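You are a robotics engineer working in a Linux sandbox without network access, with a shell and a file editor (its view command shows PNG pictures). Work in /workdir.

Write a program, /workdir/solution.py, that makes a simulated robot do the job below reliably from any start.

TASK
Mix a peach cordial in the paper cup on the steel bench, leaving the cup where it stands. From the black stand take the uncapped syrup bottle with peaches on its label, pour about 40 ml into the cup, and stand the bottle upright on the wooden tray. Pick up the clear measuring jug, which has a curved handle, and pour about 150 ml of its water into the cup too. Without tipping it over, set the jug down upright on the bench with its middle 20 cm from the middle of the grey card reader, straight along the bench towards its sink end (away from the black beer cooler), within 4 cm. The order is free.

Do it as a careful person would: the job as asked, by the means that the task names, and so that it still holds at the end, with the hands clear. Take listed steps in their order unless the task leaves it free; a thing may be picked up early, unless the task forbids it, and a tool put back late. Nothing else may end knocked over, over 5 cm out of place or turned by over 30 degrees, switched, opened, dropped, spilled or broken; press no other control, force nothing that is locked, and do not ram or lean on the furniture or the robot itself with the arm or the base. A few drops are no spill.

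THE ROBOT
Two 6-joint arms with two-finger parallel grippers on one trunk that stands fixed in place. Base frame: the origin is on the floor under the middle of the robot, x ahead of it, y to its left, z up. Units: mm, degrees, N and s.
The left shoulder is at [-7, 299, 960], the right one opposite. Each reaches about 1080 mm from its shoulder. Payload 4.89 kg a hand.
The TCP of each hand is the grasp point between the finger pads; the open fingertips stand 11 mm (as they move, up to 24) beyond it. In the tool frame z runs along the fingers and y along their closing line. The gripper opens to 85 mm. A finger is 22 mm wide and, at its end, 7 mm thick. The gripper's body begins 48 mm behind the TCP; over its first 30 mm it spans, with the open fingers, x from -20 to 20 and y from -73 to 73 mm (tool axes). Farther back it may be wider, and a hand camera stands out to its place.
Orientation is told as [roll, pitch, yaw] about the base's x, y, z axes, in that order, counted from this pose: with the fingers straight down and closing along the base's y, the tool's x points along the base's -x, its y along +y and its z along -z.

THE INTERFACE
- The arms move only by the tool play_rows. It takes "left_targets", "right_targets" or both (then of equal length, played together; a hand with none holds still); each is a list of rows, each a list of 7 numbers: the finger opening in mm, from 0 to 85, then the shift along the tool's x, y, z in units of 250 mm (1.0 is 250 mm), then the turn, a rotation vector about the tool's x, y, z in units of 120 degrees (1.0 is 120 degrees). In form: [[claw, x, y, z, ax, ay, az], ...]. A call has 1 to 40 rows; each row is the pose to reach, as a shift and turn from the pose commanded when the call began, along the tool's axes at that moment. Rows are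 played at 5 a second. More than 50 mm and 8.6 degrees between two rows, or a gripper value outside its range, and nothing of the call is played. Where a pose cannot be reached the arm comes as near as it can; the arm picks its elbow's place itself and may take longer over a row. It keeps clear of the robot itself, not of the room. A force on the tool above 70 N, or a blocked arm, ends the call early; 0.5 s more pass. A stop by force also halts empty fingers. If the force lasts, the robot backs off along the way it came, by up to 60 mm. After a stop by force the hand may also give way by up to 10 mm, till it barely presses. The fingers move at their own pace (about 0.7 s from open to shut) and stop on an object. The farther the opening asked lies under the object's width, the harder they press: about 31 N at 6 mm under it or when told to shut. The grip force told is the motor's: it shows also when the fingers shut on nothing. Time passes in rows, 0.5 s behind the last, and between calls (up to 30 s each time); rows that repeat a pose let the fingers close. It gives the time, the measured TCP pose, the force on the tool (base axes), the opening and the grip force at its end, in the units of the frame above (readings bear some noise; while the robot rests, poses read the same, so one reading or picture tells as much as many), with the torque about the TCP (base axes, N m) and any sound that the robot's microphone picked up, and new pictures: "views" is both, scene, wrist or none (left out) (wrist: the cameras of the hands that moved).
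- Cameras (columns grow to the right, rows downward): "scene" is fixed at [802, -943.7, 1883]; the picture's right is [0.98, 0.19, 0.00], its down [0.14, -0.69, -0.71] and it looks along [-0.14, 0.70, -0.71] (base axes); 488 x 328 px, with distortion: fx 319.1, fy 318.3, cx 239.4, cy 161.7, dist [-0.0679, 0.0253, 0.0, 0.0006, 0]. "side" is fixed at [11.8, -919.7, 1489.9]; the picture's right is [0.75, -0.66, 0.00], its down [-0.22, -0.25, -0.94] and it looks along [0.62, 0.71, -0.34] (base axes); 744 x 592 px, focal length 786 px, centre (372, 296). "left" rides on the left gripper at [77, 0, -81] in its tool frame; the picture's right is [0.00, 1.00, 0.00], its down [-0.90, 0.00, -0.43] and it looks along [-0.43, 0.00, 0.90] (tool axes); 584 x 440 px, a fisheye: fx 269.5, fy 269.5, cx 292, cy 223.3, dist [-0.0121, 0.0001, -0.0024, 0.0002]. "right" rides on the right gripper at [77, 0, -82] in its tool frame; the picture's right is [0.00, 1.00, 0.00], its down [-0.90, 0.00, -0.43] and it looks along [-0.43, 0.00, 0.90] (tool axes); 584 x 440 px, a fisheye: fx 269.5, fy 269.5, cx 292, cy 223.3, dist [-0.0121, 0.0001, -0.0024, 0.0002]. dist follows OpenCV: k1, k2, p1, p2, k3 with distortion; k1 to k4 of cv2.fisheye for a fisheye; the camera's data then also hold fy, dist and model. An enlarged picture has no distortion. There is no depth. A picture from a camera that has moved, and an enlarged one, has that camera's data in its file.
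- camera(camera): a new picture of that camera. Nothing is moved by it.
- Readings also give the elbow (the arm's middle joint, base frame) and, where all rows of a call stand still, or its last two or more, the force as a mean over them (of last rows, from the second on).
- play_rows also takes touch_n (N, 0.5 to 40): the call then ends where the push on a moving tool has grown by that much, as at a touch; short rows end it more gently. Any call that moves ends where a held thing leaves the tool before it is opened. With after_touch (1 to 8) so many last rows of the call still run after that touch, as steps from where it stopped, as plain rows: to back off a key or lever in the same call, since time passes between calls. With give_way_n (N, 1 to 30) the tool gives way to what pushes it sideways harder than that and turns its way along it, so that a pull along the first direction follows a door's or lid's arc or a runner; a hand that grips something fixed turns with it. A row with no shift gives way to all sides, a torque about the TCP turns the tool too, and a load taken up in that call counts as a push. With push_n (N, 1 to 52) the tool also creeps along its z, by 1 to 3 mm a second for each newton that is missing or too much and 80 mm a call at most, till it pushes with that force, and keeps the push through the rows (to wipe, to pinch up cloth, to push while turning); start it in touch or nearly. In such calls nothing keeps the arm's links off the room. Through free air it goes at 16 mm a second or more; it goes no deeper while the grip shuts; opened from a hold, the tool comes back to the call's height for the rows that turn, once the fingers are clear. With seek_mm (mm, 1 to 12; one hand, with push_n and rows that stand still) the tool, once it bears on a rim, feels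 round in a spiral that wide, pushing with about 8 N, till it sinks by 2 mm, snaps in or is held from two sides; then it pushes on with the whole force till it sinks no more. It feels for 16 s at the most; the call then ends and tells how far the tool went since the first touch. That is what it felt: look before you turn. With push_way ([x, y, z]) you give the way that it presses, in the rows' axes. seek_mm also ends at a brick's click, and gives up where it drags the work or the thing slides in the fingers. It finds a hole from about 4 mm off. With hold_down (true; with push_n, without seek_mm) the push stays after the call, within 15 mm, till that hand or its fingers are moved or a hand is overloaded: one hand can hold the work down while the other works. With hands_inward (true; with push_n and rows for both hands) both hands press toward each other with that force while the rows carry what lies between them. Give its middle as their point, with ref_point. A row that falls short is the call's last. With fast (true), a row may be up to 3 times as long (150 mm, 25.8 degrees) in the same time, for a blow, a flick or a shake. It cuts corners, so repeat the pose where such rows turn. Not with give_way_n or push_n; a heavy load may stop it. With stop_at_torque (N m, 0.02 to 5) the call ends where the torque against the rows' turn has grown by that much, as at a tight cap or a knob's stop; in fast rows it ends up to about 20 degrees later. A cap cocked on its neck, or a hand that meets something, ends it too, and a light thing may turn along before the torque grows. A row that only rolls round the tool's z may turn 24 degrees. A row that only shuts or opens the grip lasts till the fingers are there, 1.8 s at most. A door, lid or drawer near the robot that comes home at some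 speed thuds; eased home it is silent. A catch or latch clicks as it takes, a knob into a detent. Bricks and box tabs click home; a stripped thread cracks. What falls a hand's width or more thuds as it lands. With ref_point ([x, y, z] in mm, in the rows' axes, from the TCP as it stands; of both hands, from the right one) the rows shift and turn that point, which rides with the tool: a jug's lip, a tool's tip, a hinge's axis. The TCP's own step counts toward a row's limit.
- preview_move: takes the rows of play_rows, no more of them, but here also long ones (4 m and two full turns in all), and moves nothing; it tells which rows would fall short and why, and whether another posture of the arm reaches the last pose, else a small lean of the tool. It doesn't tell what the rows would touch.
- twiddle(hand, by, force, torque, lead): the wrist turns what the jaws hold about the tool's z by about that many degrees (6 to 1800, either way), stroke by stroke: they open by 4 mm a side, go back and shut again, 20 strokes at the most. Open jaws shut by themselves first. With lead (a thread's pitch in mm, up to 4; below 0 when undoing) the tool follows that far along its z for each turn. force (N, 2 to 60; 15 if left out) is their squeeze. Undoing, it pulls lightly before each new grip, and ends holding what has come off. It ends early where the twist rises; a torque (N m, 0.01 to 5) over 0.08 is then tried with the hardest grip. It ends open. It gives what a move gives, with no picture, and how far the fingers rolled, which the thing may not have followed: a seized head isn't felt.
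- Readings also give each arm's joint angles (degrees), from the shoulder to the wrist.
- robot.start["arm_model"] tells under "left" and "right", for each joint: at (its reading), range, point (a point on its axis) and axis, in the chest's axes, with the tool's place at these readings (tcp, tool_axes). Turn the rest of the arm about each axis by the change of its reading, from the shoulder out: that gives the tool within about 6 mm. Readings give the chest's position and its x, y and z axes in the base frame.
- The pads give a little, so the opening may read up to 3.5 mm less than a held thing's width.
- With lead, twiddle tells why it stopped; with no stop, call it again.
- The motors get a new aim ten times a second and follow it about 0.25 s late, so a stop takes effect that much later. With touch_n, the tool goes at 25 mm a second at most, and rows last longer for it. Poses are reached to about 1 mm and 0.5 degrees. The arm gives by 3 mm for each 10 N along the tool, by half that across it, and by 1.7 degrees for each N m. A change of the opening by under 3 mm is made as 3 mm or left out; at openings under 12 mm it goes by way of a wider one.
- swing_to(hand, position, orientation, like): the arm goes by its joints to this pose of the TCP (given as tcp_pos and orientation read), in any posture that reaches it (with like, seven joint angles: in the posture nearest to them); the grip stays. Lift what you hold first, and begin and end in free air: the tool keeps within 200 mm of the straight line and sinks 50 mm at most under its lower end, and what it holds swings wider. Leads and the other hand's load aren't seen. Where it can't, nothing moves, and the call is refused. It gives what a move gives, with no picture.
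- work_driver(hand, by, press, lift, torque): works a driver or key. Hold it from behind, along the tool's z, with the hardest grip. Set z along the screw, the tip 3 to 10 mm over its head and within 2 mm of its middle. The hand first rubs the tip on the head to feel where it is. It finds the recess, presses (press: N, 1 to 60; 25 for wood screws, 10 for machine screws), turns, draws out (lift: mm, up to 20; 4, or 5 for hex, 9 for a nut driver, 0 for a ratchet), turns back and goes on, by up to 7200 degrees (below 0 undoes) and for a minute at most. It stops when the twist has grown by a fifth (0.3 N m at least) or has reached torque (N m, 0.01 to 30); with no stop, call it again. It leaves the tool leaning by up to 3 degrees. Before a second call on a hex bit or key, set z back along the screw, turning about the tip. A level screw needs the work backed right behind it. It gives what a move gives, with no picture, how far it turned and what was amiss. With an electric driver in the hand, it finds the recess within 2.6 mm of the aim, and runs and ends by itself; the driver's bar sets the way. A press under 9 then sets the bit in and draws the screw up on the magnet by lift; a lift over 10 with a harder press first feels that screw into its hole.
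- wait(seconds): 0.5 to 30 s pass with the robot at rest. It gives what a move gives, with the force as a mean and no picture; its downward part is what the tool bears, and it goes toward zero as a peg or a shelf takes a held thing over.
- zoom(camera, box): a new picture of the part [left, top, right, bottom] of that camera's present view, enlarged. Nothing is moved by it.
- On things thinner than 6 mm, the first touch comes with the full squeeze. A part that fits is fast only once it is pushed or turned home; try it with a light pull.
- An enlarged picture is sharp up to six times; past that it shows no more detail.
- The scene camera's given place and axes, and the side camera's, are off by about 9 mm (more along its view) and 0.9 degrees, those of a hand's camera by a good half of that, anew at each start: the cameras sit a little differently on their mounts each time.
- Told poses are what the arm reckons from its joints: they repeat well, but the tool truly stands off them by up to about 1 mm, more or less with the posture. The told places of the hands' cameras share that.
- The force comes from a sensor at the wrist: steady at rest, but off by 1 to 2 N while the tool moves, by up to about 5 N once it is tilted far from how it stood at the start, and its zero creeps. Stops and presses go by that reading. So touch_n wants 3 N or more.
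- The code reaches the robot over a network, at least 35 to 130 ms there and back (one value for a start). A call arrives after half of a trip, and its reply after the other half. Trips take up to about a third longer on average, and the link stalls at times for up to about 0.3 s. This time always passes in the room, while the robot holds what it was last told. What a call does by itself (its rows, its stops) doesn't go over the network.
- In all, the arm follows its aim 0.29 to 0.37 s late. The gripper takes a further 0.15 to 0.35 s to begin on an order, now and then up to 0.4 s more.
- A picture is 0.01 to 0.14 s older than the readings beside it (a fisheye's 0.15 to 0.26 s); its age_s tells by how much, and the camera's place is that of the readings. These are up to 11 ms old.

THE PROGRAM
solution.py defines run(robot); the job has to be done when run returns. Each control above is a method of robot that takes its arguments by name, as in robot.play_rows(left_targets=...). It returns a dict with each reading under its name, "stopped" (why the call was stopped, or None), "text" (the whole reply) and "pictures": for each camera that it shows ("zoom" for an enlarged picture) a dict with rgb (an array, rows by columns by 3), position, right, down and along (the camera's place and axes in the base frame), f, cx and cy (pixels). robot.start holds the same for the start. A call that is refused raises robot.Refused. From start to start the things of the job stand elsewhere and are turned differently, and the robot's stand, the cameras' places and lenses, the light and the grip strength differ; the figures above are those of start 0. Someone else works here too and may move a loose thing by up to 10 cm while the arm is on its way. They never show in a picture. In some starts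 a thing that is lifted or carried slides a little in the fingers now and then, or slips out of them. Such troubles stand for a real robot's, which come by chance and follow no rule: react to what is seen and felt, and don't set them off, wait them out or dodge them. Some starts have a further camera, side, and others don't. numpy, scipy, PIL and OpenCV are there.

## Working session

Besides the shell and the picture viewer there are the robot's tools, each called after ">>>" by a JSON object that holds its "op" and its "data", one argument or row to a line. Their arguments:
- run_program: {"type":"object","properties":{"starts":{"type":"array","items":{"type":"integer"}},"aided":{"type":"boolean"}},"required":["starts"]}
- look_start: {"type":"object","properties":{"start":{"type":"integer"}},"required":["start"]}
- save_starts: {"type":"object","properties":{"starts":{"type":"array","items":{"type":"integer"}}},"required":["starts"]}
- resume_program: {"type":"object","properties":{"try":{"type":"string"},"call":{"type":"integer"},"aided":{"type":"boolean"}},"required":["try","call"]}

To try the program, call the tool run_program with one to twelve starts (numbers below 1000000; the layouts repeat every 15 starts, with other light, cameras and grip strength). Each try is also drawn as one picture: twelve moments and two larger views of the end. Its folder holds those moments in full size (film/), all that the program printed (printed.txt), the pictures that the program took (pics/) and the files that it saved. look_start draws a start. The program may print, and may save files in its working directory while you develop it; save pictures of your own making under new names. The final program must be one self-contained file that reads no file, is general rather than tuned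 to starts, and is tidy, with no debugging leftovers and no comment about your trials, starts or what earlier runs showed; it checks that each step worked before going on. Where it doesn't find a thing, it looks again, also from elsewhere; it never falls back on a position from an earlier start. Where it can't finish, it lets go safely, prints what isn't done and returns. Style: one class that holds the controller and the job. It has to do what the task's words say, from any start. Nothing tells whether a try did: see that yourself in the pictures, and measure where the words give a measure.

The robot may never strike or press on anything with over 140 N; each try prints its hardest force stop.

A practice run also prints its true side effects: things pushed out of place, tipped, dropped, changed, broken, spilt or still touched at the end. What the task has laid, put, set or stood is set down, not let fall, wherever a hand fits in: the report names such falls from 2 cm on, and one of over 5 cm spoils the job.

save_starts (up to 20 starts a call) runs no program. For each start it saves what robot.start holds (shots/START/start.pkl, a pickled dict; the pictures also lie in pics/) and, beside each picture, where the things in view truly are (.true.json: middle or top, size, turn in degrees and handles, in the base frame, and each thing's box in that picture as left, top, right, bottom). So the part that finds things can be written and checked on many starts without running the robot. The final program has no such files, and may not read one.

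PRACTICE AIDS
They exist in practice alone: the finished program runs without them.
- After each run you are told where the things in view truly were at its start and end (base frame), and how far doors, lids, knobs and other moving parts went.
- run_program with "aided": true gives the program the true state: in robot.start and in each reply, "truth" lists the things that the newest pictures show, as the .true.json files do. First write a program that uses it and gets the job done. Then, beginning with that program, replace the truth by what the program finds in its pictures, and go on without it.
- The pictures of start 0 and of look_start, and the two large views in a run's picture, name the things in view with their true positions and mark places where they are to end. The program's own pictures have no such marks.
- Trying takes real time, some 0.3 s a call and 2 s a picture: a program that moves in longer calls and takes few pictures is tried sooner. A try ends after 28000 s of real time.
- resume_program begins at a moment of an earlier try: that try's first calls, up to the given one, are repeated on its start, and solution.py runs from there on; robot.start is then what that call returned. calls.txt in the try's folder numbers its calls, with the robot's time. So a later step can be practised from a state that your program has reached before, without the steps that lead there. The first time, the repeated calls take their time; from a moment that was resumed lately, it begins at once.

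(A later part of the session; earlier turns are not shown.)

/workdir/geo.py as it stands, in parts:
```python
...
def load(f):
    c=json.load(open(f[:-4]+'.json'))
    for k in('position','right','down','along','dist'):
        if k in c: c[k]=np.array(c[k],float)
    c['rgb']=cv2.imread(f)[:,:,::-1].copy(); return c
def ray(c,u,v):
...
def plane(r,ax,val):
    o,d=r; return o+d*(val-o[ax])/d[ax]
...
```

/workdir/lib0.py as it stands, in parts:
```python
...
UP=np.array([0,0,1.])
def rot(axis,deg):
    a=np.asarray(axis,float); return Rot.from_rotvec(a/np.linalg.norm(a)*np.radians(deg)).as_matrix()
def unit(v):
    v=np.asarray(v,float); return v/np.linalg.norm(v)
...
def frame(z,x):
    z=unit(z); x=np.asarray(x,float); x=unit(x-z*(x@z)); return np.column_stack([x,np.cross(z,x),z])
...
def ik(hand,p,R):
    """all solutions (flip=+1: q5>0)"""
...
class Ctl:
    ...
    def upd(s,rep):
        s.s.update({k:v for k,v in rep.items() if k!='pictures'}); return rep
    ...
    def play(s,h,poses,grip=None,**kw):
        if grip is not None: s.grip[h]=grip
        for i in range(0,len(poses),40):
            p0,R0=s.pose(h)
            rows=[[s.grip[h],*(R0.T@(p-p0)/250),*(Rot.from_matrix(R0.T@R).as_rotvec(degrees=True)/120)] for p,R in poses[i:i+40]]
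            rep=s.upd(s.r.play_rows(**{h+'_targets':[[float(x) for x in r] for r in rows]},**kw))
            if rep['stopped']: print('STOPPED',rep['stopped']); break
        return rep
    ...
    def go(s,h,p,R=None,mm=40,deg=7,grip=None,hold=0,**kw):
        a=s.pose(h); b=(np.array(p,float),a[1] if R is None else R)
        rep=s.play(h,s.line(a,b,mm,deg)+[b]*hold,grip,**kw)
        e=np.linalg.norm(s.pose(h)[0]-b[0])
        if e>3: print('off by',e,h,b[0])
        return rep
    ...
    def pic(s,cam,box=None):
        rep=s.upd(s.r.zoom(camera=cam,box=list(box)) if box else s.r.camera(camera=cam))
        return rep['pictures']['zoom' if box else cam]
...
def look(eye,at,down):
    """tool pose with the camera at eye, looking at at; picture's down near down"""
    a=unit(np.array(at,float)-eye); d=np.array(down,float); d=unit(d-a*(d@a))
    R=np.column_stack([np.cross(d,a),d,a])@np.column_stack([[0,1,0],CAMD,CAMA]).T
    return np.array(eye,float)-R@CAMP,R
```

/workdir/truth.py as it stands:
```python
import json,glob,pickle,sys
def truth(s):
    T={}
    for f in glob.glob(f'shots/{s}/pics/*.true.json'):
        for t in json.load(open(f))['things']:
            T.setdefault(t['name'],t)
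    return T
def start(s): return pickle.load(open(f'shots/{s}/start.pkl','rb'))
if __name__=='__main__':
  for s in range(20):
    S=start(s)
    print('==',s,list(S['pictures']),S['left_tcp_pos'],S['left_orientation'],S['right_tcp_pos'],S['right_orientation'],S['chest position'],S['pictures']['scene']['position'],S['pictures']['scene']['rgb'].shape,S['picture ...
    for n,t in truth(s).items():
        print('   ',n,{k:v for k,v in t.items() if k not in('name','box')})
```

View /workdir/v/a.png

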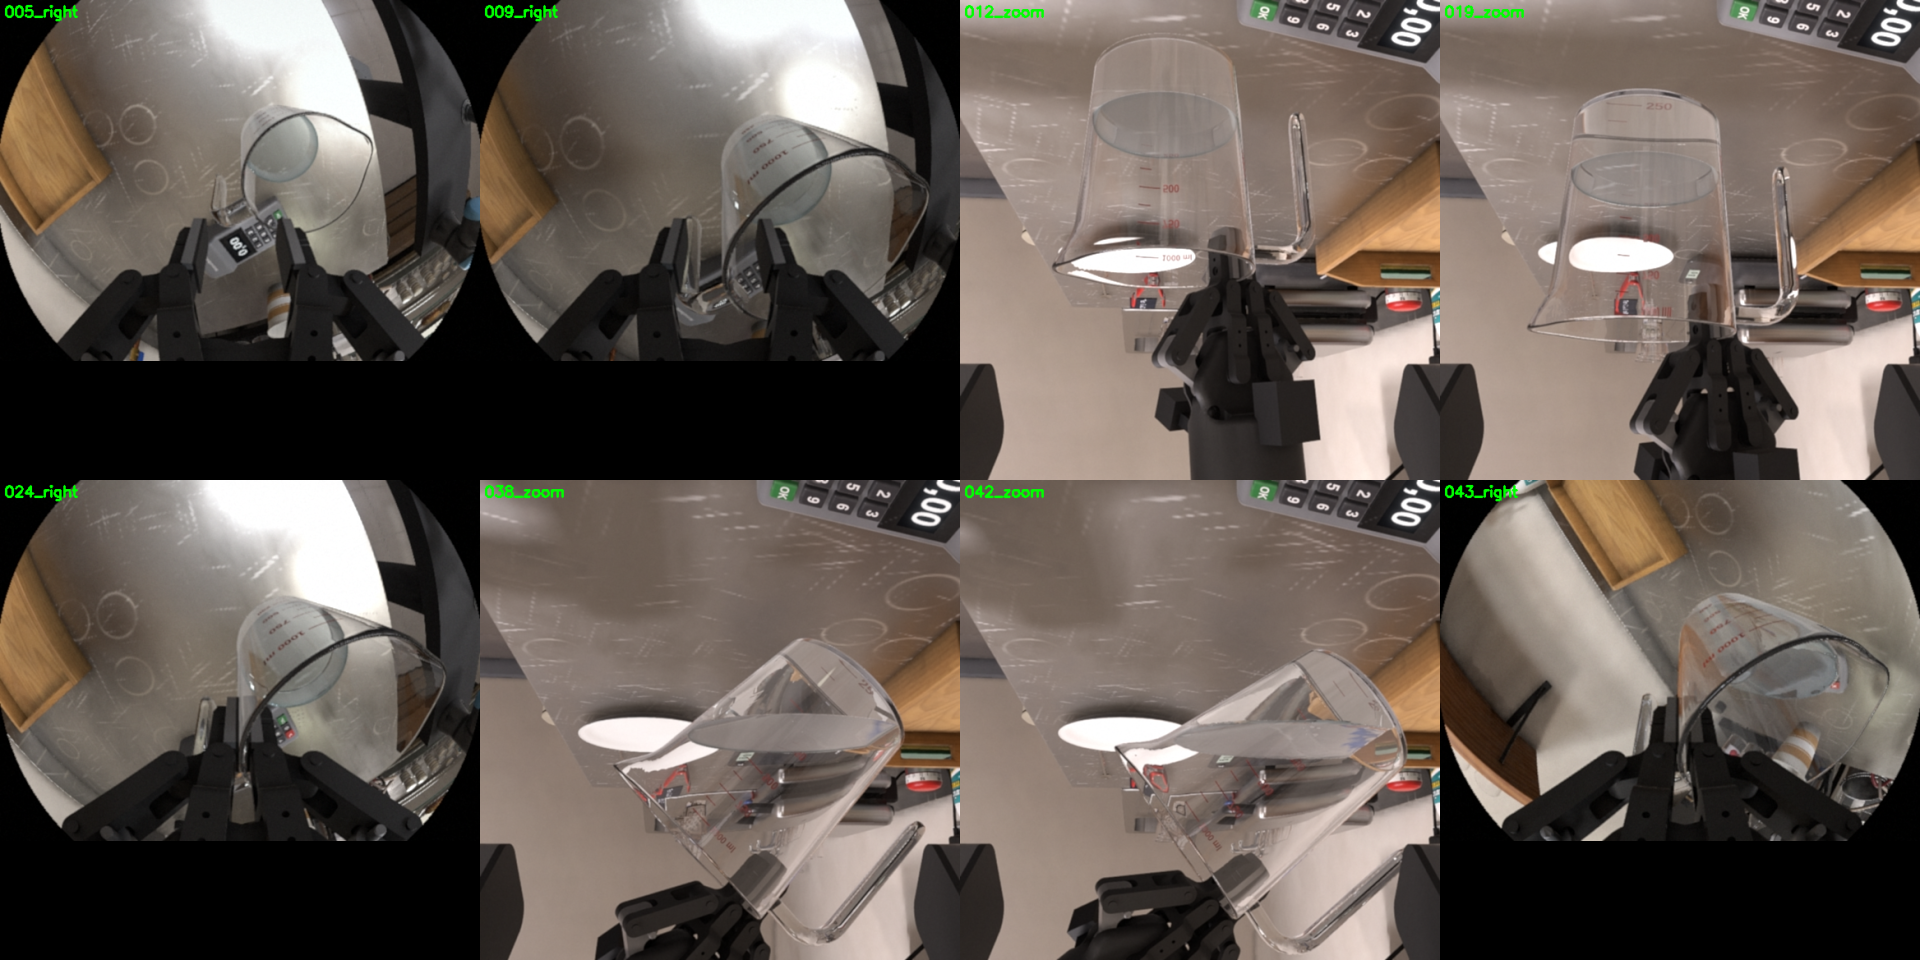

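```bash
cd /workdir; cat > solution.py <<'E'
import sys
sys.path.insert(0,'/workdir')
from lib0 import *
def run(robot):
    c=Ctl(robot)
    def rd(tag,h='right',t=2):
        r=c.upd(robot.wait(seconds=t)); print(tag,r['clock'],r[h+'_mean force'],r[h+'_ft_torque'],r[h+'_grip_width'],r[h+'_grasp_force'],r[h+'_tcp_pos'],[ [v for k,v in t.items() if k not in('name','size','box','foot_top_z','handles')] for t in r['truth'] if 'jug' in t['name'] or 'cup' in t['name']])
    def view(h,eye,at,down,boxes=()):
        p,R=look(np.array(eye,float),at,down); print(h,p,ik(h,p,R))
        c.go(h,p,R)
    T={t['name']:t for t in robot.start['truth']}
    j=T['measuring jug']; d=np.array([np.cos(np.radians(j['yaw'])),np.sin(np.radians(j['yaw'])),0])
    ax=np.array(j['centre'])-13.5*d; ax[2]=900
    r=d
    zt=unit(-UP-0.05*r); R=frame(zt,np.cross(UP,r)*-1); g=ax+r*78.5+UP*126
    print(ik('right',g,R))
    view('left',[560,150,1130],[600,-212,1030],(0,0,1))
    c.go('right',g-zt*100,R,grip=72)
    rd('above'); 
    c.go('right',g,R,mm=20)
    rd('at'); c.pic('right')
    c.go('right',g,R,grip=0,hold=6)
    rd('shut');c.pic('left',(192,123,392,323))
    c.go('right',g+UP*10,R,mm=5)
    rd('10'); 
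    c.go('right',g+UP*40,R,mm=10)
    rd('40');c.pic('left',(192,123,392,323))
    c.pic('right')
    lip=R.T@(ax-d*73+UP*145-g)
    cup=np.array([699,121,1012.])
    view('left',[640,250,1230],[699,121,940],(0.3,-1,0))
    s=unit([-1,0.35,0]); n=np.cross(UP,s)
    R1=rot(UP,np.degrees(np.arctan2(s[1],s[0])-np.arctan2(-d[1],-d[0]))%360-360)@R
    def pose(a):
        Ra=rot(n,a)@R1
        return cup-s*22+UP*(25+max(0,55-a)*1.0)-Ra@lip,Ra
    c.go('right',g+UP*100,R)
    c.go('right',pose(0)[0]+UP*60,R1)
    for a in range(0,80,10): print(a,ik('right',*pose(a)))
    c.play('right',[pose(a) for a in range(0,55,3)])
    Z=(222,153,362,293)
    rd('54');c.pic('left',Z);c.pic('left');c.pic('right')
    for a in range(56,74,2):
        c.play('right',[pose(a-1),pose(a)])
        c.pic('left',Z);rd('tilt %d'%a);c.pic('left',Z)
    c.pic('right')
    c.play('right',[pose(a) for a in range(72,-1,-4)])
    rd('end');c.pic('left',Z)
E
python3 - <<'E'
from lib0 import *
p,R=look(np.array([640,250,1230.]),[699,121,940],(0.3,-1,0)); print(p,R,ik('left',p,R))
p,R=look(np.array([640,250,1230.]),[699,121,940],(-0.3,1,0)); print(p,R,ik('left',p,R))
E
```

```text
[ 667.45  177.36 1149.12] [[-0.29  0.96  0.07]
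 [ 0.96  0.29  0.01]
 [-0.01  0.07 -1.  ]] {1: array([ 10.5 ,  18.56,  68.3 ,  90.42,  91.46, -62.85])}
[ 651.55  237.37 1119.19] [[ 0.13 -0.96  0.26]
 [-0.61 -0.29 -0.74]
 [ 0.78 -0.07 -0.62]] {1: array([-14.2 ,   5.33, 103.26, 115.52,  38.96,  93.96])}
```

```bash
mkdir -p /workdir/src; cd /workdir/src; cat > a_geom.py <<'E'
"""Mixes a peach cordial: syrup from the bottle and water from the jug go into the paper cup.

The right hand pours while the left hand's camera reads the level in the cup. Every move is
checked beforehand against a model of the room and of the things found on the bench.
Units are mm, ml, degrees and N; a pose is (position, axes) in the base frame.
"""
import itertools
import math
import warnings

import cv2
import numpy as np
from scipy import ndimage
from scipy.optimize import least_squares, minimize
from scipy.spatial.transform import Rotation

UP = np.array([0.0, 0.0, 1.0])
FINGERS_DOWN = np.diag([-1.0, 1.0, -1.0])
OTHER = {"left": "right", "right": "left"}

# The arms: link lengths, joint ranges and the hand camera's mount.
SHOULDER = np.array([60.0, -420.0, 960.0])
UPPER_ARM, FOREARM, WRIST_SIDE, WRIST_STEP, TOOL_LENGTH = 425.0, 392.0, 134.0, 100.0, 242.0
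JOINT_RANGE = np.array([[-167, 167], [-92, 109], [12, 160], [-62, 269], [-167, 167], [-171, 171.0]])
MIRROR = {"left": np.array([1.0, -1.0, 1.0]), "right": np.ones(3)}
CAMERA_PLACE = np.array([77.0, 0.0, -81.5])
CAMERA_AXES = np.array([[0.0, -0.9025, -0.4308], [1.0, 0.0, 0.0], [0.0, -0.4308, 0.9025]])

# The furniture as boxes (x0, x1, y0, y1, z0, z1), from the bench's front corner at the cooler end.
BENCH_TOP = 900.0
FURNITURE = {
    "bench": (0, 720, -1500, 0, 0, 900),
    "stand": (215, 740, 115, 600, 0, 900),
    "wall": (655, 900, -1500, 900, 0, 2500),
    "shelf": (462, 720, -1500, -317, 1392, 1425),
    "glasses": (510, 720, -1500, -330, 1425, 1620),
    "bracket": (500, 720, -455, -420, 1335, 1400),
    "bracket foot": (580, 720, -455, -420, 1225, 1400),
    "cooler": (228, 720, 228, 600, 900, 1850),
    "cooler handle": (360, 485, 200, 230, 1130, 1220),
    "other bottles": (383, 660, 122, 205, 900, 1230),
    "beer glass": (228, 288, 151, 211, 900, 1060),
    "taps": (85, 230, 280, 520, 1150, 1490),
    "drip tray": (60, 230, 240, 520, 900, 1075),
    "keg": (-200, 215, 15, 600, 0, 900),
    "counter": (-900, 720, 600, 1200, 0, 1500),
    "plate": (15, 225, -995, -785, 900, 925),
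    "sponge": (330, 720, -1500, -900, 900, 955),
    "spray": (575, 720, -1020, -895, 900, 1180),
    "grill": (380, 720, -1500, -1120, 900, 1120),
    "bottle cap": (545, 605, -100, -40, 900, 930),
}
TRUNK = [(-160, 150, -540, 540, 0, 810), (-130, -10, -60, 60, 0, 1900)]


class Trouble(Exception):
    """A step can't be done or didn't work."""


def unit(v):
    v = np.asarray(v, float)
    return v / np.linalg.norm(v, axis=-1, keepdims=True)


def turn(axis, degrees):
    return Rotation.from_rotvec(unit(axis) * math.radians(degrees)).as_matrix()


def heading(degrees):
    return np.array([math.cos(math.radians(degrees)), math.sin(math.radians(degrees)), 0.0])


def bearing(v):
    return math.degrees(math.atan2(v[1], v[0]))


def wrap(degrees):
    return (degrees + 180.0) % 360.0 - 180.0


def axes_along(z, x):
    """Axes with the given z and an x as near as can be to the given one."""
    z = unit(z)
    x = unit(x - z * np.dot(x, z))
    return np.column_stack([x, np.cross(z, x), z])


def angle_between(a, b):
    return math.degrees(Rotation.from_matrix(a.T @ b).magnitude())


def compose(a, b):
    return a[0] + a[1] @ b[0], a[1] @ b[1]


def invert(a):
    return -a[1].T @ a[0], a[1].T


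def shifted(pose, by):
    return pose[0] + by, pose[1]


def line(a, b, mm=20.0, degrees=6.0):
    """Evenly spaced poses after a, up to and including b."""
    spin = Rotation.from_matrix(a[1].T @ b[1]).as_rotvec()
    n = math.ceil(max(1, np.linalg.norm(b[0] - a[0]) / mm, math.degrees(np.linalg.norm(spin)) / degrees))
    parts = np.arange(1, n + 1) / n
    turns = Rotation.from_rotvec(np.outer(parts, spin)).as_matrix()
    return [(a[0] + (b[0] - a[0]) * s, a[1] @ r) for s, r in zip(parts, turns)]


def camera_pose(eye, target, roll):
    """The tool pose that has its camera at eye, looking at target; roll 0 puts the fingers above."""
    along = unit(target - eye)
    down = turn(along, roll) @ axes_along(along, UP + [0.01, 0, 0])[:, 0]
    axes = np.column_stack([np.cross(down, along), down, along]) @ CAMERA_AXES.T
    return eye - axes @ CAMERA_PLACE, axes


def rowdot(a, b):
    return np.sum(a * b, axis=-1)


def forward(hand, joints):
    """TCP positions, tool axes and the arm's corner points for an array of joint angles."""
    q = np.radians(np.atleast_2d(joints))[:, :, None]
    zero = np.zeros_like(q[:, 0])
    ahead = np.hstack([np.cos(q[:, 0]), np.sin(q[:, 0]), zero])
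    side = np.cross(UP, ahead)
    pitch = q[:, 1] + q[:, 2] - q[:, 3]
    step = ahead * np.cos(pitch) - UP * np.sin(pitch)
    z = side * np.cos(q[:, 4]) - np.cross(step, side) * np.sin(q[:, 4])
    x = -step * np.cos(q[:, 5]) - np.cross(z, step) * np.sin(q[:, 5])
    elbow = SHOULDER + UPPER_ARM * (ahead * np.sin(q[:, 1]) + UP * np.cos(q[:, 1]))
    wrist = elbow + FOREARM * (ahead * np.sin(q[:, 1] + q[:, 2]) + UP * np.cos(q[:, 1] + q[:, 2]))
    beside = WRIST_SIDE * side
    centre = wrist + beside + WRIST_STEP * step
    m = MIRROR[hand]
    corners = np.stack([SHOULDER + beside, elbow + beside, elbow, wrist, wrist + beside, centre], 1) * m
    x, z = x * m, z * m
    return corners[:, -1] + TOOL_LENGTH * z, np.stack([x, np.cross(z, x), z], 2), corners


def inverse(hand, poses, wrist):
    """Joint angles that run through the poses, or None; wrist is the sign of the fifth joint."""
    m = MIRROR[hand]
    axes = np.array([pose[1] for pose in poses])
    x, z = axes[:, :, 0] * m, axes[:, :, 2] * m
    centre = np.array([pose[0] for pose in poses]) * m - TOOL_LENGTH * z - SHOULDER
    out = np.hypot(centre[:, 0], centre[:, 1])
    if out.min() < 200:
        return None
    q1 = np.arctan2(centre[:, 1], centre[:, 0]) - np.arcsin(WRIST_SIDE / out)
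    ahead = np.column_stack([np.cos(q1), np.sin(q1), 0 * q1])
    side = np.cross(UP, ahead)
    q5 = wrist * np.arccos(np.clip(rowdot(z, side), -1, 1))
    if np.abs(np.sin(q5)).min() < 0.22:
        return None
    pitch = np.arctan2(-wrist * rowdot(z, ahead), -wrist * z[:, 2])
    step = ahead * np.cos(pitch)[:, None] - np.outer(np.sin(pitch), UP)
    q6 = np.arctan2(-rowdot(x, np.cross(z, step)), -rowdot(x, step))
    far = rowdot(centre - WRIST_STEP * step, ahead)
    high = centre[:, 2] - WRIST_STEP * step[:, 2]
    bend = (far ** 2 + high ** 2 - UPPER_ARM ** 2 - FOREARM ** 2) / (2 * UPPER_ARM * FOREARM)
    if np.abs(bend).max() > 1:
        return None
    q3 = np.arccos(bend)
    q2 = np.arctan2(far, high) - np.arctan2(FOREARM * np.sin(q3), UPPER_ARM + FOREARM * bend)
    q = np.degrees(np.column_stack([q1, q2, q3, q2 + q3 - pitch, q5, q6]))
    q[:, 3] = (q[:, 3] + 76) % 360 - 76
    if (q < JOINT_RANGE[:, 0]).any() or (q > JOINT_RANGE[:, 1]).any():
        return None
    return q if len(q) == 1 or np.abs(np.diff(q, axis=0)).max() < 30 else None


def finger_spheres(opening):
    half = opening / 2
    finger = [(half + 4, 8, 13), (half + 9, -14, 16), (half * 0.8 + 20, -38, 19), (half * 0.55 + 30, -62, 21)]
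    return np.array([(0, side * y, z, r) for side in (-1, 1) for y, z, r in finger], float)


HAND_SPHERES = np.array([(0, 0, -72, 27), (0, 0, -110, 42), (0, 0, -150, 42), (0, 0, -195, 45), (0, 0, -242, 52),
                         (0, 0, -265, 45), (-43, 0, -105, 23), (82, 0, -97, 22), (55, 0, -110, 14)], float)
# Spheres along the links: first corner, second corner, part of the way, radius.
LINK_SPHERES = np.array([(0, 1, s, 60) for s in np.linspace(0, 1.05, 7)] + [(1, 2, s, 64) for s in (0.5, 1.05)]
                        + [(2, 3, s, 47) for s in np.linspace(0.15, 1, 8)]
                        + [(3, 4, s, 48) for s in (-0.12, 0.35, 0.7, 1.0)]
                        + [(4, 5, s, 48) for s in (-0.2, 0.5)])


def arm_spheres(hand, joints, in_tool):
    """Centres (poses by spheres by 3) and radii of spheres that cover the arm and those in its tool."""
    tcp, axes, corners = forward(hand, joints)
    a, b = corners[:, LINK_SPHERES[:, 0].astype(int)], corners[:, LINK_SPHERES[:, 1].astype(int)]
    in_tool = np.vstack([HAND_SPHERES, in_tool])
    held = tcp[:, None] + in_tool[:, :3] @ axes.transpose(0, 2, 1)
    return np.hstack([a + (b - a) * LINK_SPHERES[:, 2:3], held]), np.r_[LINK_SPHERES[:, 3], in_tool[:, 3]]


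def box_distance(points, boxes):
    """How far each point is from the nearest box (x0, x1, y0, y1, z0, z1); below 0 inside one."""
    boxes = np.asarray(boxes, float)
    gap = np.maximum(boxes[:, ::2] - points[..., None, :], points[..., None, :] - boxes[:, 1::2])
    outside = np.sqrt(np.sum(np.maximum(gap, 0) ** 2, axis=-1))
    return (outside + np.minimum(gap.max(axis=-1), 0)).min(axis=-1)


def post_distance(points, place, radius, top):
    """How far each point is from an upright cylinder."""
    aside = np.hypot(points[..., 0] - place[0], points[..., 1] - place[1]) - radius
    above = points[..., 2] - top
    return np.hypot(np.maximum(aside, 0), np.maximum(above, 0)) + np.minimum(np.maximum(aside, above), 0)
E
cd /workdir; python3 - <<'E'
import sys; sys.path.insert(0,'src')
from a_geom import *
from truth import *
import geo
np.set_printoptions(precision=2,suppress=True)
S=start(3)
for h in('left','right'):
    q=np.array(S[h+'_joint angles'])[[0,1,3,4,5,6]]
    p,R,c=forward(h,q); print(p,S[h+'_tcp_pos'],R[0].round(2).tolist(),c[0,2],S[h+'_elbow'],inverse(h,[(p[0],R[0])],1),q)
for h in('left','right'):
  q=np.array([10,20,90,200,-70,40.]);p,R,c=forward(h,q);print(inverse(h,[(p[0],R[0])],-1))
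# mast, plate, cap
c=geo.load('shots/0/pics/000_right.png')
print('plate edge',geo.plane(geo.ray(c,300,58),2,797))
a=geo.load('shots/0/pics/000_scene.png'); print('mast base',geo.plane(geo.ray(a,100,157),2,797),'plate corners',geo.plane(geo.ray(a,97,262),2,797),geo.plane(geo.ray(a,28,248),2,797))
c=geo.load('shots/0/pics/000_left.png');print('cap',geo.plane(geo.ray(c,312,381),2,915))
c=geo.load('shots/0/pics/000_side.png');print('cap',geo.plane(geo.ray(c,386,324),2,912),'pipe',geo.plane(geo.ray(c,449,322),2,900),'splash',geo.plane(geo.ray(c,406,303),2,900))
E
```

```text
[[ 405.72  589.64 1252.71]] [405.8, 589.8, 1252.3] [[-1.0, -0.0, 0.0], [-0.0, 1.0, 0.0], [-0.0, 0.0, -1.0]] [ -16.21  339.69 1370.33] [-11.0, 335.1, 1369.8] [[-46.5 -15.1  86.6  71.5  90.  -46.5]] [-46.5 -15.1  86.6  71.5  90.  -46.5]
[[ 439.57 -178.02 1223.16]] [439.4, -178.0, 1223.2] [[-1.0, 0.0, -0.0], [0.0, 1.0, 0.0], [0.0, 0.0, -1.0]] [   8.6  -433.97 1381.65] [7.1, -427.0, 1382.2] [[15.2 -7.2 84.9 77.7 90.  15.3]] [15.2 -7.2 84.9 77.7 90.  15.3]
[[ 10.  20.  90. 200. -70.  40.]]
[[ 10.  20.  90. 200. -70.  40.]]
plate edge [ 172.73 -135.62  797.  ]
mast base [-92.38  27.4  797.  ] plate corners [ 174.63 -494.36  797.  ] [-122.03 -497.56  797.  ]
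cap [1005.8   150.41  915.  ]
cap [989.3  153.58 912.  ] pipe [1113.72   99.3   900.  ] splash [1125.24  238.66  900.  ]
```

```bash
cd /workdir/src; python3 - <<'E'
s=open('a_geom.py').read()
s=s.replace('"wall": (655, 900, -1500, 900, 0, 2500),','"wall": (690, 900, -1500, 900, 0, 2500),\n    "stop cock": (640, 720, -155, -85, 900, 1090),')
s=s.replace('"bottle cap": (545, 605, -100, -40, 900, 930),','"bottle cap": (540, 595, -95, -42, 900, 930),')
s=s.replace('TRUNK = [(-160, 150, -540, 540, 0, 810), (-130, -10, -60, 60, 0, 1900)]','''TRUNK = [(-130, 180, -510, 510, 0, 805), (-135, -50, -45, 65, 0, 1900)]

# The things, each in its own frame: z up from its foot, the jug's x towards its handle.
CUP_HEIGHT, CUP_RADIUS = 112.0, 44.5
JUG_HEIGHT, JUG_RADIUS, JUG_SPOUT, JUG_HANDLE = 145.0, 59.3, 73.0, 100.0
BOTTLE_HEIGHT, BOTTLE_RADIUS, NECK_RADIUS = 316.0, 38.0, 14.0
READER_HALF, TRAY_HALF, TRAY_FLOOR = (88.0, 41.0), (164.0, 119.0), 9.0''')
s+='''

def ring(count, radius, z, size):
    return [(*(radius * heading(360 * i / count))[:2], z, size) for i in range(count)]


LOAD_SPHERES = {
    "bottle": np.array(ring(6, 26, 13, 14) + [(0, 0, z, 40) for z in range(45, 200, 30)]
                       + [(0, 0, 228, 27), (0, 0, 260, 16), (0, 0, 285, 15), (0, 0, 305, 14)], float),
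    "jug": np.array(ring(8, 38, 14, 15) + ring(10, 52, 137, 9) + [(0, 0, 54, 54), (0, 0, 92, 56), (-67, 0, 140, 6)]
                    + [(94, 0, z, 13) for z in (45, 70, 95, 125)], float),
}


def thing_distance(name, pose, points):
    """How far each point is from a thing that stands at pose."""
    p = (points - pose[0]) @ pose[1]
    if name == "cup":
        return post_distance(p, (0, 0), CUP_RADIUS + 1, CUP_HEIGHT)
    if name == "bottle":
        return np.minimum(post_distance(p, (0, 0), BOTTLE_RADIUS + 1, 225), post_distance(p, (0, 0), 18, BOTTLE_HEIGHT))
    if name == "jug":
        parts = [((0, 0), JUG_RADIUS + 1), ((-60, 0), 14), ((70, 0), 14), ((90, 0), 14)]
        return np.min([post_distance(p, at, radius, JUG_HEIGHT) for at, radius in parts], axis=0)
    if name == "reader":
        x, y = READER_HALF
        return box_distance(p, [(-x, x, -y, y, -50, 54)])
    x, y = TRAY_HALF
    return box_distance(p, [(-x, x, -y, y, -50, 52), (-x, 14 - x, -y, y, -50, 76), (x - 14, x, -y, y, -50, 76)])


def standing(place, yaw=0.0, lift=0.0):
    """The pose of a thing that stands on the bench, or that much above it."""
    return np.array([place[0], place[1], BENCH_TOP + lift]), turn(UP, yaw)
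'''
open('a_geom.py','w').write(s)
E
cat > c_motion.py <<'E'


class Cordial:
    """The controller and the job."""

    def __init__(self, robot):
        self.robot = robot
        self.state = dict(robot.start)
        self.aim = {hand: self.pose(hand) for hand in OTHER}
        self.opening = {hand: 85.0 for hand in OTHER}
        self.held = {}
        self.things = {}
        self.room = None
        self.random = np.random.default_rng(1)
        self.setup()

    # ---- Readings and plain moves

    def note(self, reply):
        self.state.update(reply)
        return reply

    def pose(self, hand):
        angles = Rotation.from_euler("xyz", self.state[hand + "_orientation"], degrees=True)
        return np.array(self.state[hand + "_tcp_pos"], float), angles.as_matrix() @ FINGERS_DOWN

    def joints(self, hand):
        return np.array(self.state[hand + "_joint angles"], float)[[0, 1, 3, 4, 5, 6]]

    def wrist(self, hand):
        return 1 if self.joints(hand)[4] > 0 else -1

    def width(self, hand):
        return self.state[hand + "_grip_width"]

    def rest(self, seconds):
        self.note(self.robot.wait(seconds=seconds))

    def force(self, hand):
        self.rest(0.6)
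        return np.array(self.state[hand + "_mean force"])

    def play(self, hand, poses, opening=None, fine=False, **options):
        """Plays the poses and returns why the arm stopped early, if it did.

        Fine moves count from the last commanded pose, so that small steps add up exactly.
        """
        if opening is not None:
            self.opening[hand] = float(opening)
        for first in range(0, len(poses), 40):
            part = poses[first:first + 40]
            origin = invert(self.aim[hand] if fine else self.pose(hand))
            steps = [compose(origin, pose) for pose in part]
            rows = [[self.opening[hand], *(p / 250).tolist(),
                     *(Rotation.from_matrix(r).as_rotvec(degrees=True) / 120).tolist()] for p, r in steps]
            reply = self.note(self.robot.play_rows(**{hand + "_targets": rows}, **options))
            self.aim[hand] = self.pose(hand) if reply["stopped"] else part[-1]
            if reply["stopped"]:
                return reply["stopped"]
        return None

    def follow(self, hand, poses, opening=None, fine=False):
        """Plays the poses and checks that the hand got there."""
        stopped = self.play(hand, poses, opening, fine)
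        if stopped and hand in self.held and not self.has_hold(hand):
            raise Dropped(hand)
        if stopped:
            raise Trouble(f"the {hand} arm stopped: {stopped}")
        if np.linalg.norm(self.pose(hand)[0] - poses[-1][0]) > 10:
            raise Trouble(f"the {hand} arm fell short")

    def go(self, hand, pose, mm=20.0, opening=None):
        self.follow(hand, line(self.pose(hand), pose, mm), opening)

    def set_fingers(self, hand, opening):
        self.play(hand, [self.aim[hand]] * 4, opening, fine=True)

    # ---- Planning

    def tool_spheres(self, hand, opening=None):
        return finger_spheres(self.width(hand) if opening is None else opening)

    def load_spheres(self, load):
        if load is None:
            return np.zeros((0, 4))
        name, (place, axes) = load
        spheres = LOAD_SPHERES[name]
        return np.column_stack([place + spheres[:, :3] @ axes.T, spheres[:, 3]])

    def body(self, hand, joints=None):
        """The spheres of an arm with its load, as it stands or at each of the given joint angles."""
        in_tool = np.vstack([self.tool_spheres(hand), self.load_spheres(self.held.get(hand))])
        centres, radii = arm_spheres(hand, self.joints(hand) if joints is None else joints, in_tool)
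        return centres.reshape(-1, 3), np.tile(radii, len(centres))

    def clearance(self, hand, joints, opening=None, load="as held", touching=(), other="as it stands"):
        """The least gap between the arm or its load and anything else along these joint angles.

        What is named in touching doesn't count. The load may stand on the bench or the stand.
        """
        if joints is None:
            return -math.inf
        load = self.load_spheres(self.held.get(hand) if isinstance(load, str) else load)
        centres, radii = arm_spheres(hand, joints, np.vstack([self.tool_spheres(hand, opening), load]))
        own = len(radii) - len(load)
        in_room = (centres - self.room[0]) @ self.room[1]
        boxes = [box for name, box in FURNITURE.items() if box[5] > BENCH_TOP and name not in touching]
        gaps = box_distance(in_room, boxes)
        tops = [box for box in FURNITURE.values() if box[5] <= BENCH_TOP]
        gaps[:, :own] = np.minimum(gaps[:, :own], box_distance(in_room[:, :own], tops))
        gaps = np.minimum(gaps, box_distance(centres, TRUNK))
        for name, pose in self.things.items():
            if name not in touching:
                gaps = np.minimum(gaps, thing_distance(name, pose, centres))
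        least = (gaps - radii).min()
        hand_part = slice(len(LINK_SPHERES), None)
        least = min(least, self.gap(centres[:, hand_part], radii[hand_part], centres[:, :13], radii[:13]) + 15)
        other = self.body(OTHER[hand]) if isinstance(other, str) else other
        if other is not None and least > 0:
            least = min(least, self.gap(centres, radii, other[0][None], other[1]) - 10)
        return least

    @staticmethod
    def gap(a, a_radii, b, b_radii):
        squares = rowdot(a, a)[:, :, None] + rowdot(b, b)[:, None] - 2 * a @ b.transpose(0, 2, 1)
        return (np.sqrt(np.maximum(squares, 0)) - a_radii[:, None] - b_radii).min()

    def path_clearance(self, hand, poses, wrist=None, **how):
        return self.clearance(hand, inverse(hand, poses, wrist or self.wrist(hand)), **how)

    @staticmethod
    def joint_line(hand, a, b):
        tcp, axes, _ = forward(hand, np.linspace(a, b, 13))
        spins = Rotation.from_matrix(axes[:-1].transpose(0, 2, 1) @ axes[1:]).magnitude()
        pace = max(np.linalg.norm(np.diff(tcp, axis=0), axis=1).max() / 40, math.degrees(spins.max()) / 7.5)
        return np.linspace(a, b, math.ceil(max(12 * pace, np.abs(b - a).max() / 9, 1)) + 1)[1:]

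    def route(self, hand, goal, margin=30.0):
        """Joint angles that take the empty hand to the goal's joint angles clear of everything."""
        start, wrist = self.joints(hand), self.wrist(hand)
        ends = [self.clearance(hand, q) for q in (start, goal)]

        def leg(a, b):
            path = self.joint_line(hand, a, b)
            near = [np.abs(path - q).max(axis=1) < 12 for q in (start, goal)]
            parts = [(~near[0] & ~near[1], margin)] + [(n, min(margin, end - 3)) for n, end in zip(near, ends)]
            clear = all(not part.any() or self.clearance(hand, path[part]) >= need for part, need in parts)
            return path if clear else None

        def backed_off(q):
            tcp, axes, _ = forward(hand, q)
            found = []
            for up, back in ((90, 0), (60, 70), (0, 90), (180, 50), (260, 0)):
                via = inverse(hand, [(tcp[0] + up * UP - back * axes[0, :, 2], axes[0])], wrist)
                if via is not None:
                    found.append(via[0])
            return found

        direct = leg(start, goal)
        if direct is not None:
            return direct
        outs = [(q, leg(start, q)) for q in backed_off(start)]
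        ins = [(q, leg(q, goal)) for q in backed_off(goal)]
        nothing = np.zeros((0, 6))
        outs = [(start, nothing)] + [(q, path) for q, path in outs if path is not None]
        ins = [(goal, nothing)] + [(q, path) for q, path in ins if path is not None]
        for (a, first), (b, last) in itertools.product(outs, ins):
            middle = leg(a, b)
            if middle is not None:
                return np.vstack([first, middle, last])
        for attempt in range(400):
            (a, first), (b, last) = (side[self.random.integers(len(side))] for side in (outs, ins))
            via = a + (b - a) * self.random.uniform(0, 1, 6) + self.random.normal(0, 12 + attempt / 15, 6)
            via = np.clip(via, *JOINT_RANGE.T)
            via[4] = wrist * np.clip(wrist * via[4], 20, 160)
            if self.clearance(hand, via) >= margin:
                there, on = leg(a, via), leg(via, b)
                if there is not None and on is not None:
                    return np.vstack([first, there, on, last])
        return None

    def travel(self, hand, pose, wrist=1, opening=None):
        """Takes the empty hand to the pose, with its wrist bent the given way."""
        if wrist != self.wrist(hand):
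            self.turn_wrist_over(hand)
        goal = inverse(hand, [pose], wrist)
        if goal is None:
            raise Trouble(f"the {hand} hand can't reach a pose")
        self.travel_to_joints(hand, goal[0], opening)

    def travel_to_joints(self, hand, goal, opening=None):
        path = self.route(hand, goal)
        if path is None:
            path = self.route(hand, goal, 15.0)
        if path is None:
            raise Trouble(f"no free way for the {hand} arm")
        self.follow(hand, list(zip(*forward(hand, path)[:2])), opening)

    def turn_wrist_over(self, hand):
        """Swings the fifth joint through zero, in the free air over the arm's own side."""
        sides = {1: np.array([-42.0, -22.0, 98.0, 166.0, 30.0, 0.0]), -1: np.array([-42.0, -22.0, 98.0, 0.0, -30.0, 0.0])}
        sides[1][5] = -80.0
        sides[-1][5] = 80.0
        wrist = self.wrist(hand)
        self.travel_to_joints(hand, sides[wrist])
        goal = sides[-wrist]
        tcp, axes, _ = forward(hand, goal)
        with warnings.catch_warnings():
            warnings.simplefilter("ignore")
            angles = Rotation.from_matrix(axes[0] @ FINGERS_DOWN).as_euler("xyz", degrees=True)
        self.note(self.robot.swing_to(hand=hand, position=tcp[0].tolist(), orientation=angles.tolist(),
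                                      like=np.insert(goal, 2, 0.0).tolist()))
        self.aim[hand] = self.pose(hand)
        if self.wrist(hand) == wrist:
            raise Trouble(f"the {hand} wrist didn't turn over")

    def carry_path(self, hand, start, goal, margin=25.0, wrist=None, **how):
        """Poses that carry the load upright from start to goal, as low and direct as can be, or None."""
        spin = Rotation.from_matrix(goal[1] @ start[1].T).as_rotvec(degrees=True)[2]
        wrist = wrist or self.wrist(hand)
        need = min([margin] + [self.path_clearance(hand, [end], wrist, **how) - 2 for end in (start, goal)])
        across = np.cross(UP, unit((goal[0] - start[0]) * [1, 1, 0] + 1e-6))
        ways = [(rise, bow) for rise in (0, 45, 90, 135, 180) for bow in (0, 70, -70, 150, -150, 250, -250)]
        for rise, bow in sorted(ways, key=lambda way: way[0] + 0.45 * abs(way[1])):
            level = min(start[0][2], goal[0][2]) + rise
            for yaw in (spin, spin - math.copysign(360, spin)):
                a, b = start[0].copy(), goal[0].copy()
                a[2], b[2] = max(a[2], level), max(b[2], level)
                n = math.ceil(max(1, (np.linalg.norm(b - a) + 1.5 * abs(bow)) / 22, abs(yaw) / 6))
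                parts = (1 - np.cos(np.pi * np.arange(1, n + 1) / n)) * 0.25 + np.arange(1, n + 1) / n * 0.5
                over = [(a + (b - a) * s + across * bow * math.sin(math.pi * s), turn(UP, yaw * s) @ start[1])
                        for s in parts]
                path = line(start, (a, start[1]), 15) + over + line(over[-1], goal, 15)
                if self.path_clearance(hand, [start] + path, wrist, **how) >= need:
                    return path
        return None
E
cd /workdir; python3 - <<'E'
import sys; sys.path.insert(0,'src')
from a_geom import *
np.set_printoptions(precision=0,suppress=True,linewidth=200)
a=np.array([-42.0, -22.0, 98.0, 166.0, 30.0, -80.0]);b=np.array([-42.0, -22.0, 98.0, 0.0, -30.0, 80.0])
for a,b in [(a,b),(np.array([-50.0, -25.0, 100.0, 150.0, 25.0, -80.0]),np.array([-50.0, -25.0, 100.0, 10.0, -25.0, 60.0]))]:
    p,R,c=forward('right',np.linspace(a,b,7))
    for i in range(7): print(p[i],R[i,:,2]*100,R[i,:,0]*100,c[i,3],c[i,5])
E
```

```text
[ 544. -394. 1549.] [95. 31. -0.] [ 30. -94. -17.] [ 224. -568. 1449.] [ 314. -468. 1549.]
[ 555. -380. 1499.] [ 85.  50. -16.] [ 11. -47. -88.] [ 224. -568. 1449.] [ 349. -499. 1537.]
[ 552. -362. 1471.] [ 73.  67. -14.] [-41.  27. -87.] [ 224. -568. 1449.] [ 375. -523. 1506.]
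[ 550. -355. 1461.] [67. 74. -0.] [-74.  66. -12.] [ 224. -568. 1449.] [ 388. -535. 1461.]
[ 554. -364. 1453.] [70. 69. 16.] [-56.  40.  73.] [ 224. -568. 1449.] [ 384. -531. 1414.]
[ 562. -385. 1429.] [82. 53. 23.] [ -6. -32.  95.] [ 224. -568. 1449.] [ 363. -513. 1374.]
[ 559. -407. 1381.] [94. 32. 12.] [ 25. -89.  37.] [ 224. -568. 1449.] [ 332. -485. 1352.]
[ 539. -441. 1517.] [ 96.  27. -11.] [ 21. -89. -40.] [ 188. -572. 1447.] [ 307. -506. 1543.]
[ 543. -427. 1482.] [ 88.  44. -18.] [  0. -37. -93.] [ 188. -572. 1447.] [ 330. -534. 1525.]
[ 541. -413. 1463.] [ 80.  58. -13.] [-37.  31. -88.] [ 188. -572. 1447.] [ 347. -554. 1494.]
[ 540. -407. 1455.] [77. 64. -0.] [-62.  74. -26.] [ 188. -572. 1447.] [ 355. -563. 1455.]
[ 542. -414. 1448.] [79. 60. 14.] [-57.  63.  52.] [ 188. -572. 1447.] [ 352. -559. 1415.]
[ 546. -430. 1432.] [86. 47. 21.] [-27.   6.  96.] [ 188. -572. 1447.] [ 339. -544. 1380.]
[ 545. -449. 1399.] [94. 29. 18.] [  4. -62.  78.] [ 188. -572. 1447.] [ 318. -519. 1356.]
```

```bash
cd /workdir/src; python3 - <<'E'
s=open('c_motion.py').read()
a=s.index("        sides = {1: np.array");b=s.index("        wrist = self.wrist(hand)\n        self.travel_to_joints")
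s=s[:a]+"        sides = {1: np.array([-58.0, -40, 113, 148, 25, -80]), -1: np.array([-58.0, -40, 113, 8, -25, 60])}\n"+s[b:]
open('c_motion.py','w').write(s)
s=open('a_geom.py').read()
s=s.replace('''def unit(v):''','''class Dropped(Trouble):
    """What a hand held has left its fingers."""


def unit(v):''')
open('a_geom.py','w').write(s)
E
cat > d_plan.py <<'E'

    # ---- Choosing poses

    def room_yaw(self):
        return bearing(self.room[1][:, 0])

    @staticmethod
    def neck_grip(tilt):
        """The bottle's pose in a tool that takes its neck, leaning down by tilt, with the camera below."""
        return invert((285.0 * UP, axes_along(turn([0, 1, 0], tilt) @ heading(0), -UP)))

    @staticmethod
    def body_grip():
        """The bottle's pose in a tool that takes its body, with the camera above."""
        return invert((np.array([-3.0, 0.0, 140.0]), axes_along(turn([0, 1, 0], 8) @ heading(0), UP)))

    @staticmethod
    def jug_grip(side):
        """The jug's pose in a tool with one finger inside its wall and one behind its handle."""
        return invert((np.array([78.5, 0.0, 126.0]), axes_along(np.array([-0.04, 0.0, -1.0]), side * heading(90))))

    @staticmethod
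    def pour_pose(name, cup, way, tilt, spin):
        """The pose of a vessel that is tilted towards the heading way, with its lip over the cup."""
        axes = turn(heading(way + 90), tilt) @ turn(UP, way + spin)
        if name == "jug":
            lip, foot, short, gap = np.array([-JUG_SPOUT, 0, JUG_HEIGHT]), 52.0, 16.0, 22.0
        else:
            lip, foot, short, gap = turn(UP, -spin) @ [NECK_RADIUS - 2, 0, BOTTLE_HEIGHT], BOTTLE_RADIUS, 12.0, 24.0
        a = math.radians(tilt)
        under = lip[2] * math.cos(a) + (foot - math.hypot(*lip[:2])) * math.sin(a)
        height = max(CUP_HEIGHT + gap, under + 45)
        back = short + max(0.0, 40 - tilt) * (2.2 if name == "bottle" else 0.7)
        return cup[0] + height * UP - back * heading(way) - axes @ lip, axes

    def pour_path(self, name, in_tool, way, spin, tilts):
        to_tool = invert(in_tool)
        return [compose(self.pour_pose(name, self.things["cup"], way, tilt, spin), to_tool) for tilt in tilts]

    def plan_pour(self, name, in_tool, wrist):
        """The heading to pour along, the vessel's turn about its axis, and the pose to watch from."""
        tilts = range(0, 111, 5) if name == "bottle" else range(0, 86, 5)
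        load, opening = (name, in_tool), 77 if name == "bottle" else 42
        pours = []
        for way in range(0, 360, 10):
            for spin in (90, -90) if name == "bottle" else (180,):
                q = inverse("right", self.pour_path(name, in_tool, way, spin, tilts), wrist)
                gap = self.clearance("right", q, opening, load, touching=("cup", name), other=None)
                gap = min(gap, self.clearance("right", q, opening, None, touching=(name,), other=None))
                if gap > 8:
                    pours.append((min(gap, 35) + 0.1 * min(q[:, 2].min(), 40), way, spin, q))
        cup = self.things["cup"][0]
        slant, target = (25, cup + 30 * UP) if name == "bottle" else (36, cup + 60 * UP)
        views = []
        for side, far, roll in itertools.product(range(0, 360, 20), (340, 420), range(0, 360, 45)):
            eye = target + far * (turn(heading(side + 90), slant) @ UP)
            pose = camera_pose(eye, target, roll)
            q = inverse("left", [pose], 1)
            gap = self.clearance("left", q, 85, None, touching=(name,), other=None)
            if gap > 20:
                views.append((gap, eye, pose, self.body("left", q)))
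        best = (-math.inf,)
        for merit, way, spin, q in sorted(pours, key=lambda pour: -pour[0])[:14]:
            in_hand = np.vstack([finger_spheres(opening), self.load_spheres(load)])
            centres, radii = arm_spheres("right", q, in_hand)
            pouring = centres[len(q) * 2 // 3:]
            for gap, eye, pose, (own, own_radii) in views:
                apart = self.gap(centres, radii, own[None], own_radii) - 10
                side = unit((eye - target) * [1, 1, 0])
                far_wall = target - 28 * side
                sight = far_wall + np.outer(np.linspace(0.1, 1, 20), eye - far_wall)
                free = self.gap(pouring, radii, sight[None], np.zeros(20))
                if apart > 12 and free > 6:
                    total = merit + min(gap, apart, 45) + 0.7 * min(free, 25) - 0.03 * np.linalg.norm(eye - target)
                    best = max(best, (total, way, spin, pose), key=lambda plan: plan[0])
        if len(best) == 1:
            raise Trouble(f"no room to pour from the {name}")
        return best[1:]
E
cat > x_exp.py <<'E'

    def setup(self):
        np.set_printoptions(precision=1,suppress=True,linewidth=200)
        T={t['name']:t for t in self.robot.start['truth']}
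        b=T['steel work bench']['top']; self.room=(np.array([b[0]-340,b[1]+730,0.]),np.eye(3))
        self.things['cup']=standing(T['paper cup']['centre'])
        self.things['bottle']=standing(T['peach syrup bottle']['centre'])
        j=T['measuring jug']; self.things['jug']=standing(np.array(j['centre'])-13.5*heading(j['yaw']),j['yaw'])
        self.things['tray']=standing(T['serving tray']['top'],T['serving tray']['yaw'])
        self.things['reader']=standing([698,-88],0)
    def has_hold(self,h): return True
    def pic(self,cam,half=None):
        r=self.note(self.robot.zoom(camera=cam,box=[292-half,223-half,292+half,223+half]) if half else self.robot.camera(camera=cam))
    def rd(self,tag,h='right',t=1):
        self.rest(t); r=self.state
        print(tag,r['clock'],r[h+'_mean force'],r[h+'_ft_torque'],r[h+'_grip_width'],r[h+'_grasp_force'],[ [v for k,v in t.items() if k not in('name','size','box','foot_top_z','handles')] for t in r['truth'] if any(w in t['name'] for w in self.watch)])
    def exp_bottle(self):
        self.watch=['peach']
        g=self.neck_grip(30); b=standing(self.things['bottle'][0],50)
        grasp=compose(b,invert(g)); pre=shifted(grasp,-120*heading(50))
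        self.travel('left',pre,opening=65); self.pic('left'); self.rd('pre','left')
        self.go('left',grasp); self.pic('left'); self.set_fingers('left',0); self.rd('shut','left')
        self.held['left']=('bottle',g); del self.things['bottle']
        self.go('left',shifted(grasp,15*UP),5); self.rd('up','left'); self.pic('left')
        out=shifted(grasp,[-10,-90,25]); self.go('left',out,10)
        b=standing([860,60],20); down=compose(b,invert(g))
        path=self.carry_path('left',out,shifted(down,25*UP)); self.follow('left',path); self.rd('carried','left'); self.pic('left')
        print(self.play('left',line(self.pose('left'),shifted(down,-8*UP),3),touch_n=4)); self.rd('down','left'); print(self.pose('left')[0]-down[0])
        self.set_fingers('left',65); del self.held['left']; self.things['bottle']=b
        self.go('left',shifted(self.pose('left'),-110*heading(20)+30*UP))
        g=self.body_grip()
        way,spin,watch=self.plan_pour('bottle',g,-1); print(way,spin,watch[0])
        self.travel('left',watch,opening=85)
        self.pic('left',50)
        b=standing(b[0],25); grasp=compose(b,invert(g)); pre=shifted(grasp,-110*heading(25))
        print(self.path_clearance('right',line(pre,grasp),-1,touching=('bottle',)))
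        self.travel('right',pre,-1); self.pic('right'); self.rd('pre')
        self.go('right',grasp,10); self.pic('right'); self.rd('at'); self.set_fingers('right',0); self.rd('shut')
        self.held['right']=('bottle',g); del self.things['bottle']
        up=shifted(grasp,25*UP); self.go('right',up,5); self.pic('right'); self.rd('up')
        P=lambda t:self.pour_path('bottle',g,way,spin,t)
        self.follow('right',self.carry_path('right',up,P([0])[0],touching=('cup',)))
        self.follow('right',P(range(0,76,3))); self.pic('right'); self.pic('left'); 
        for a in range(76,96,1):
            self.follow('right',P([a]),fine=True); self.rd(a); self.pic('left',50)
        self.pic('right')
        self.follow('right',P(range(93,-1,-3))); self.rd('back'); self.pic('left',50); self.pic('right')

def run(robot):
    Cordial(robot).exp_bottle()
E
cat a_geom.py c_motion.py d_plan.py x_exp.py > ../solution.py
```

```text
(no output)
```

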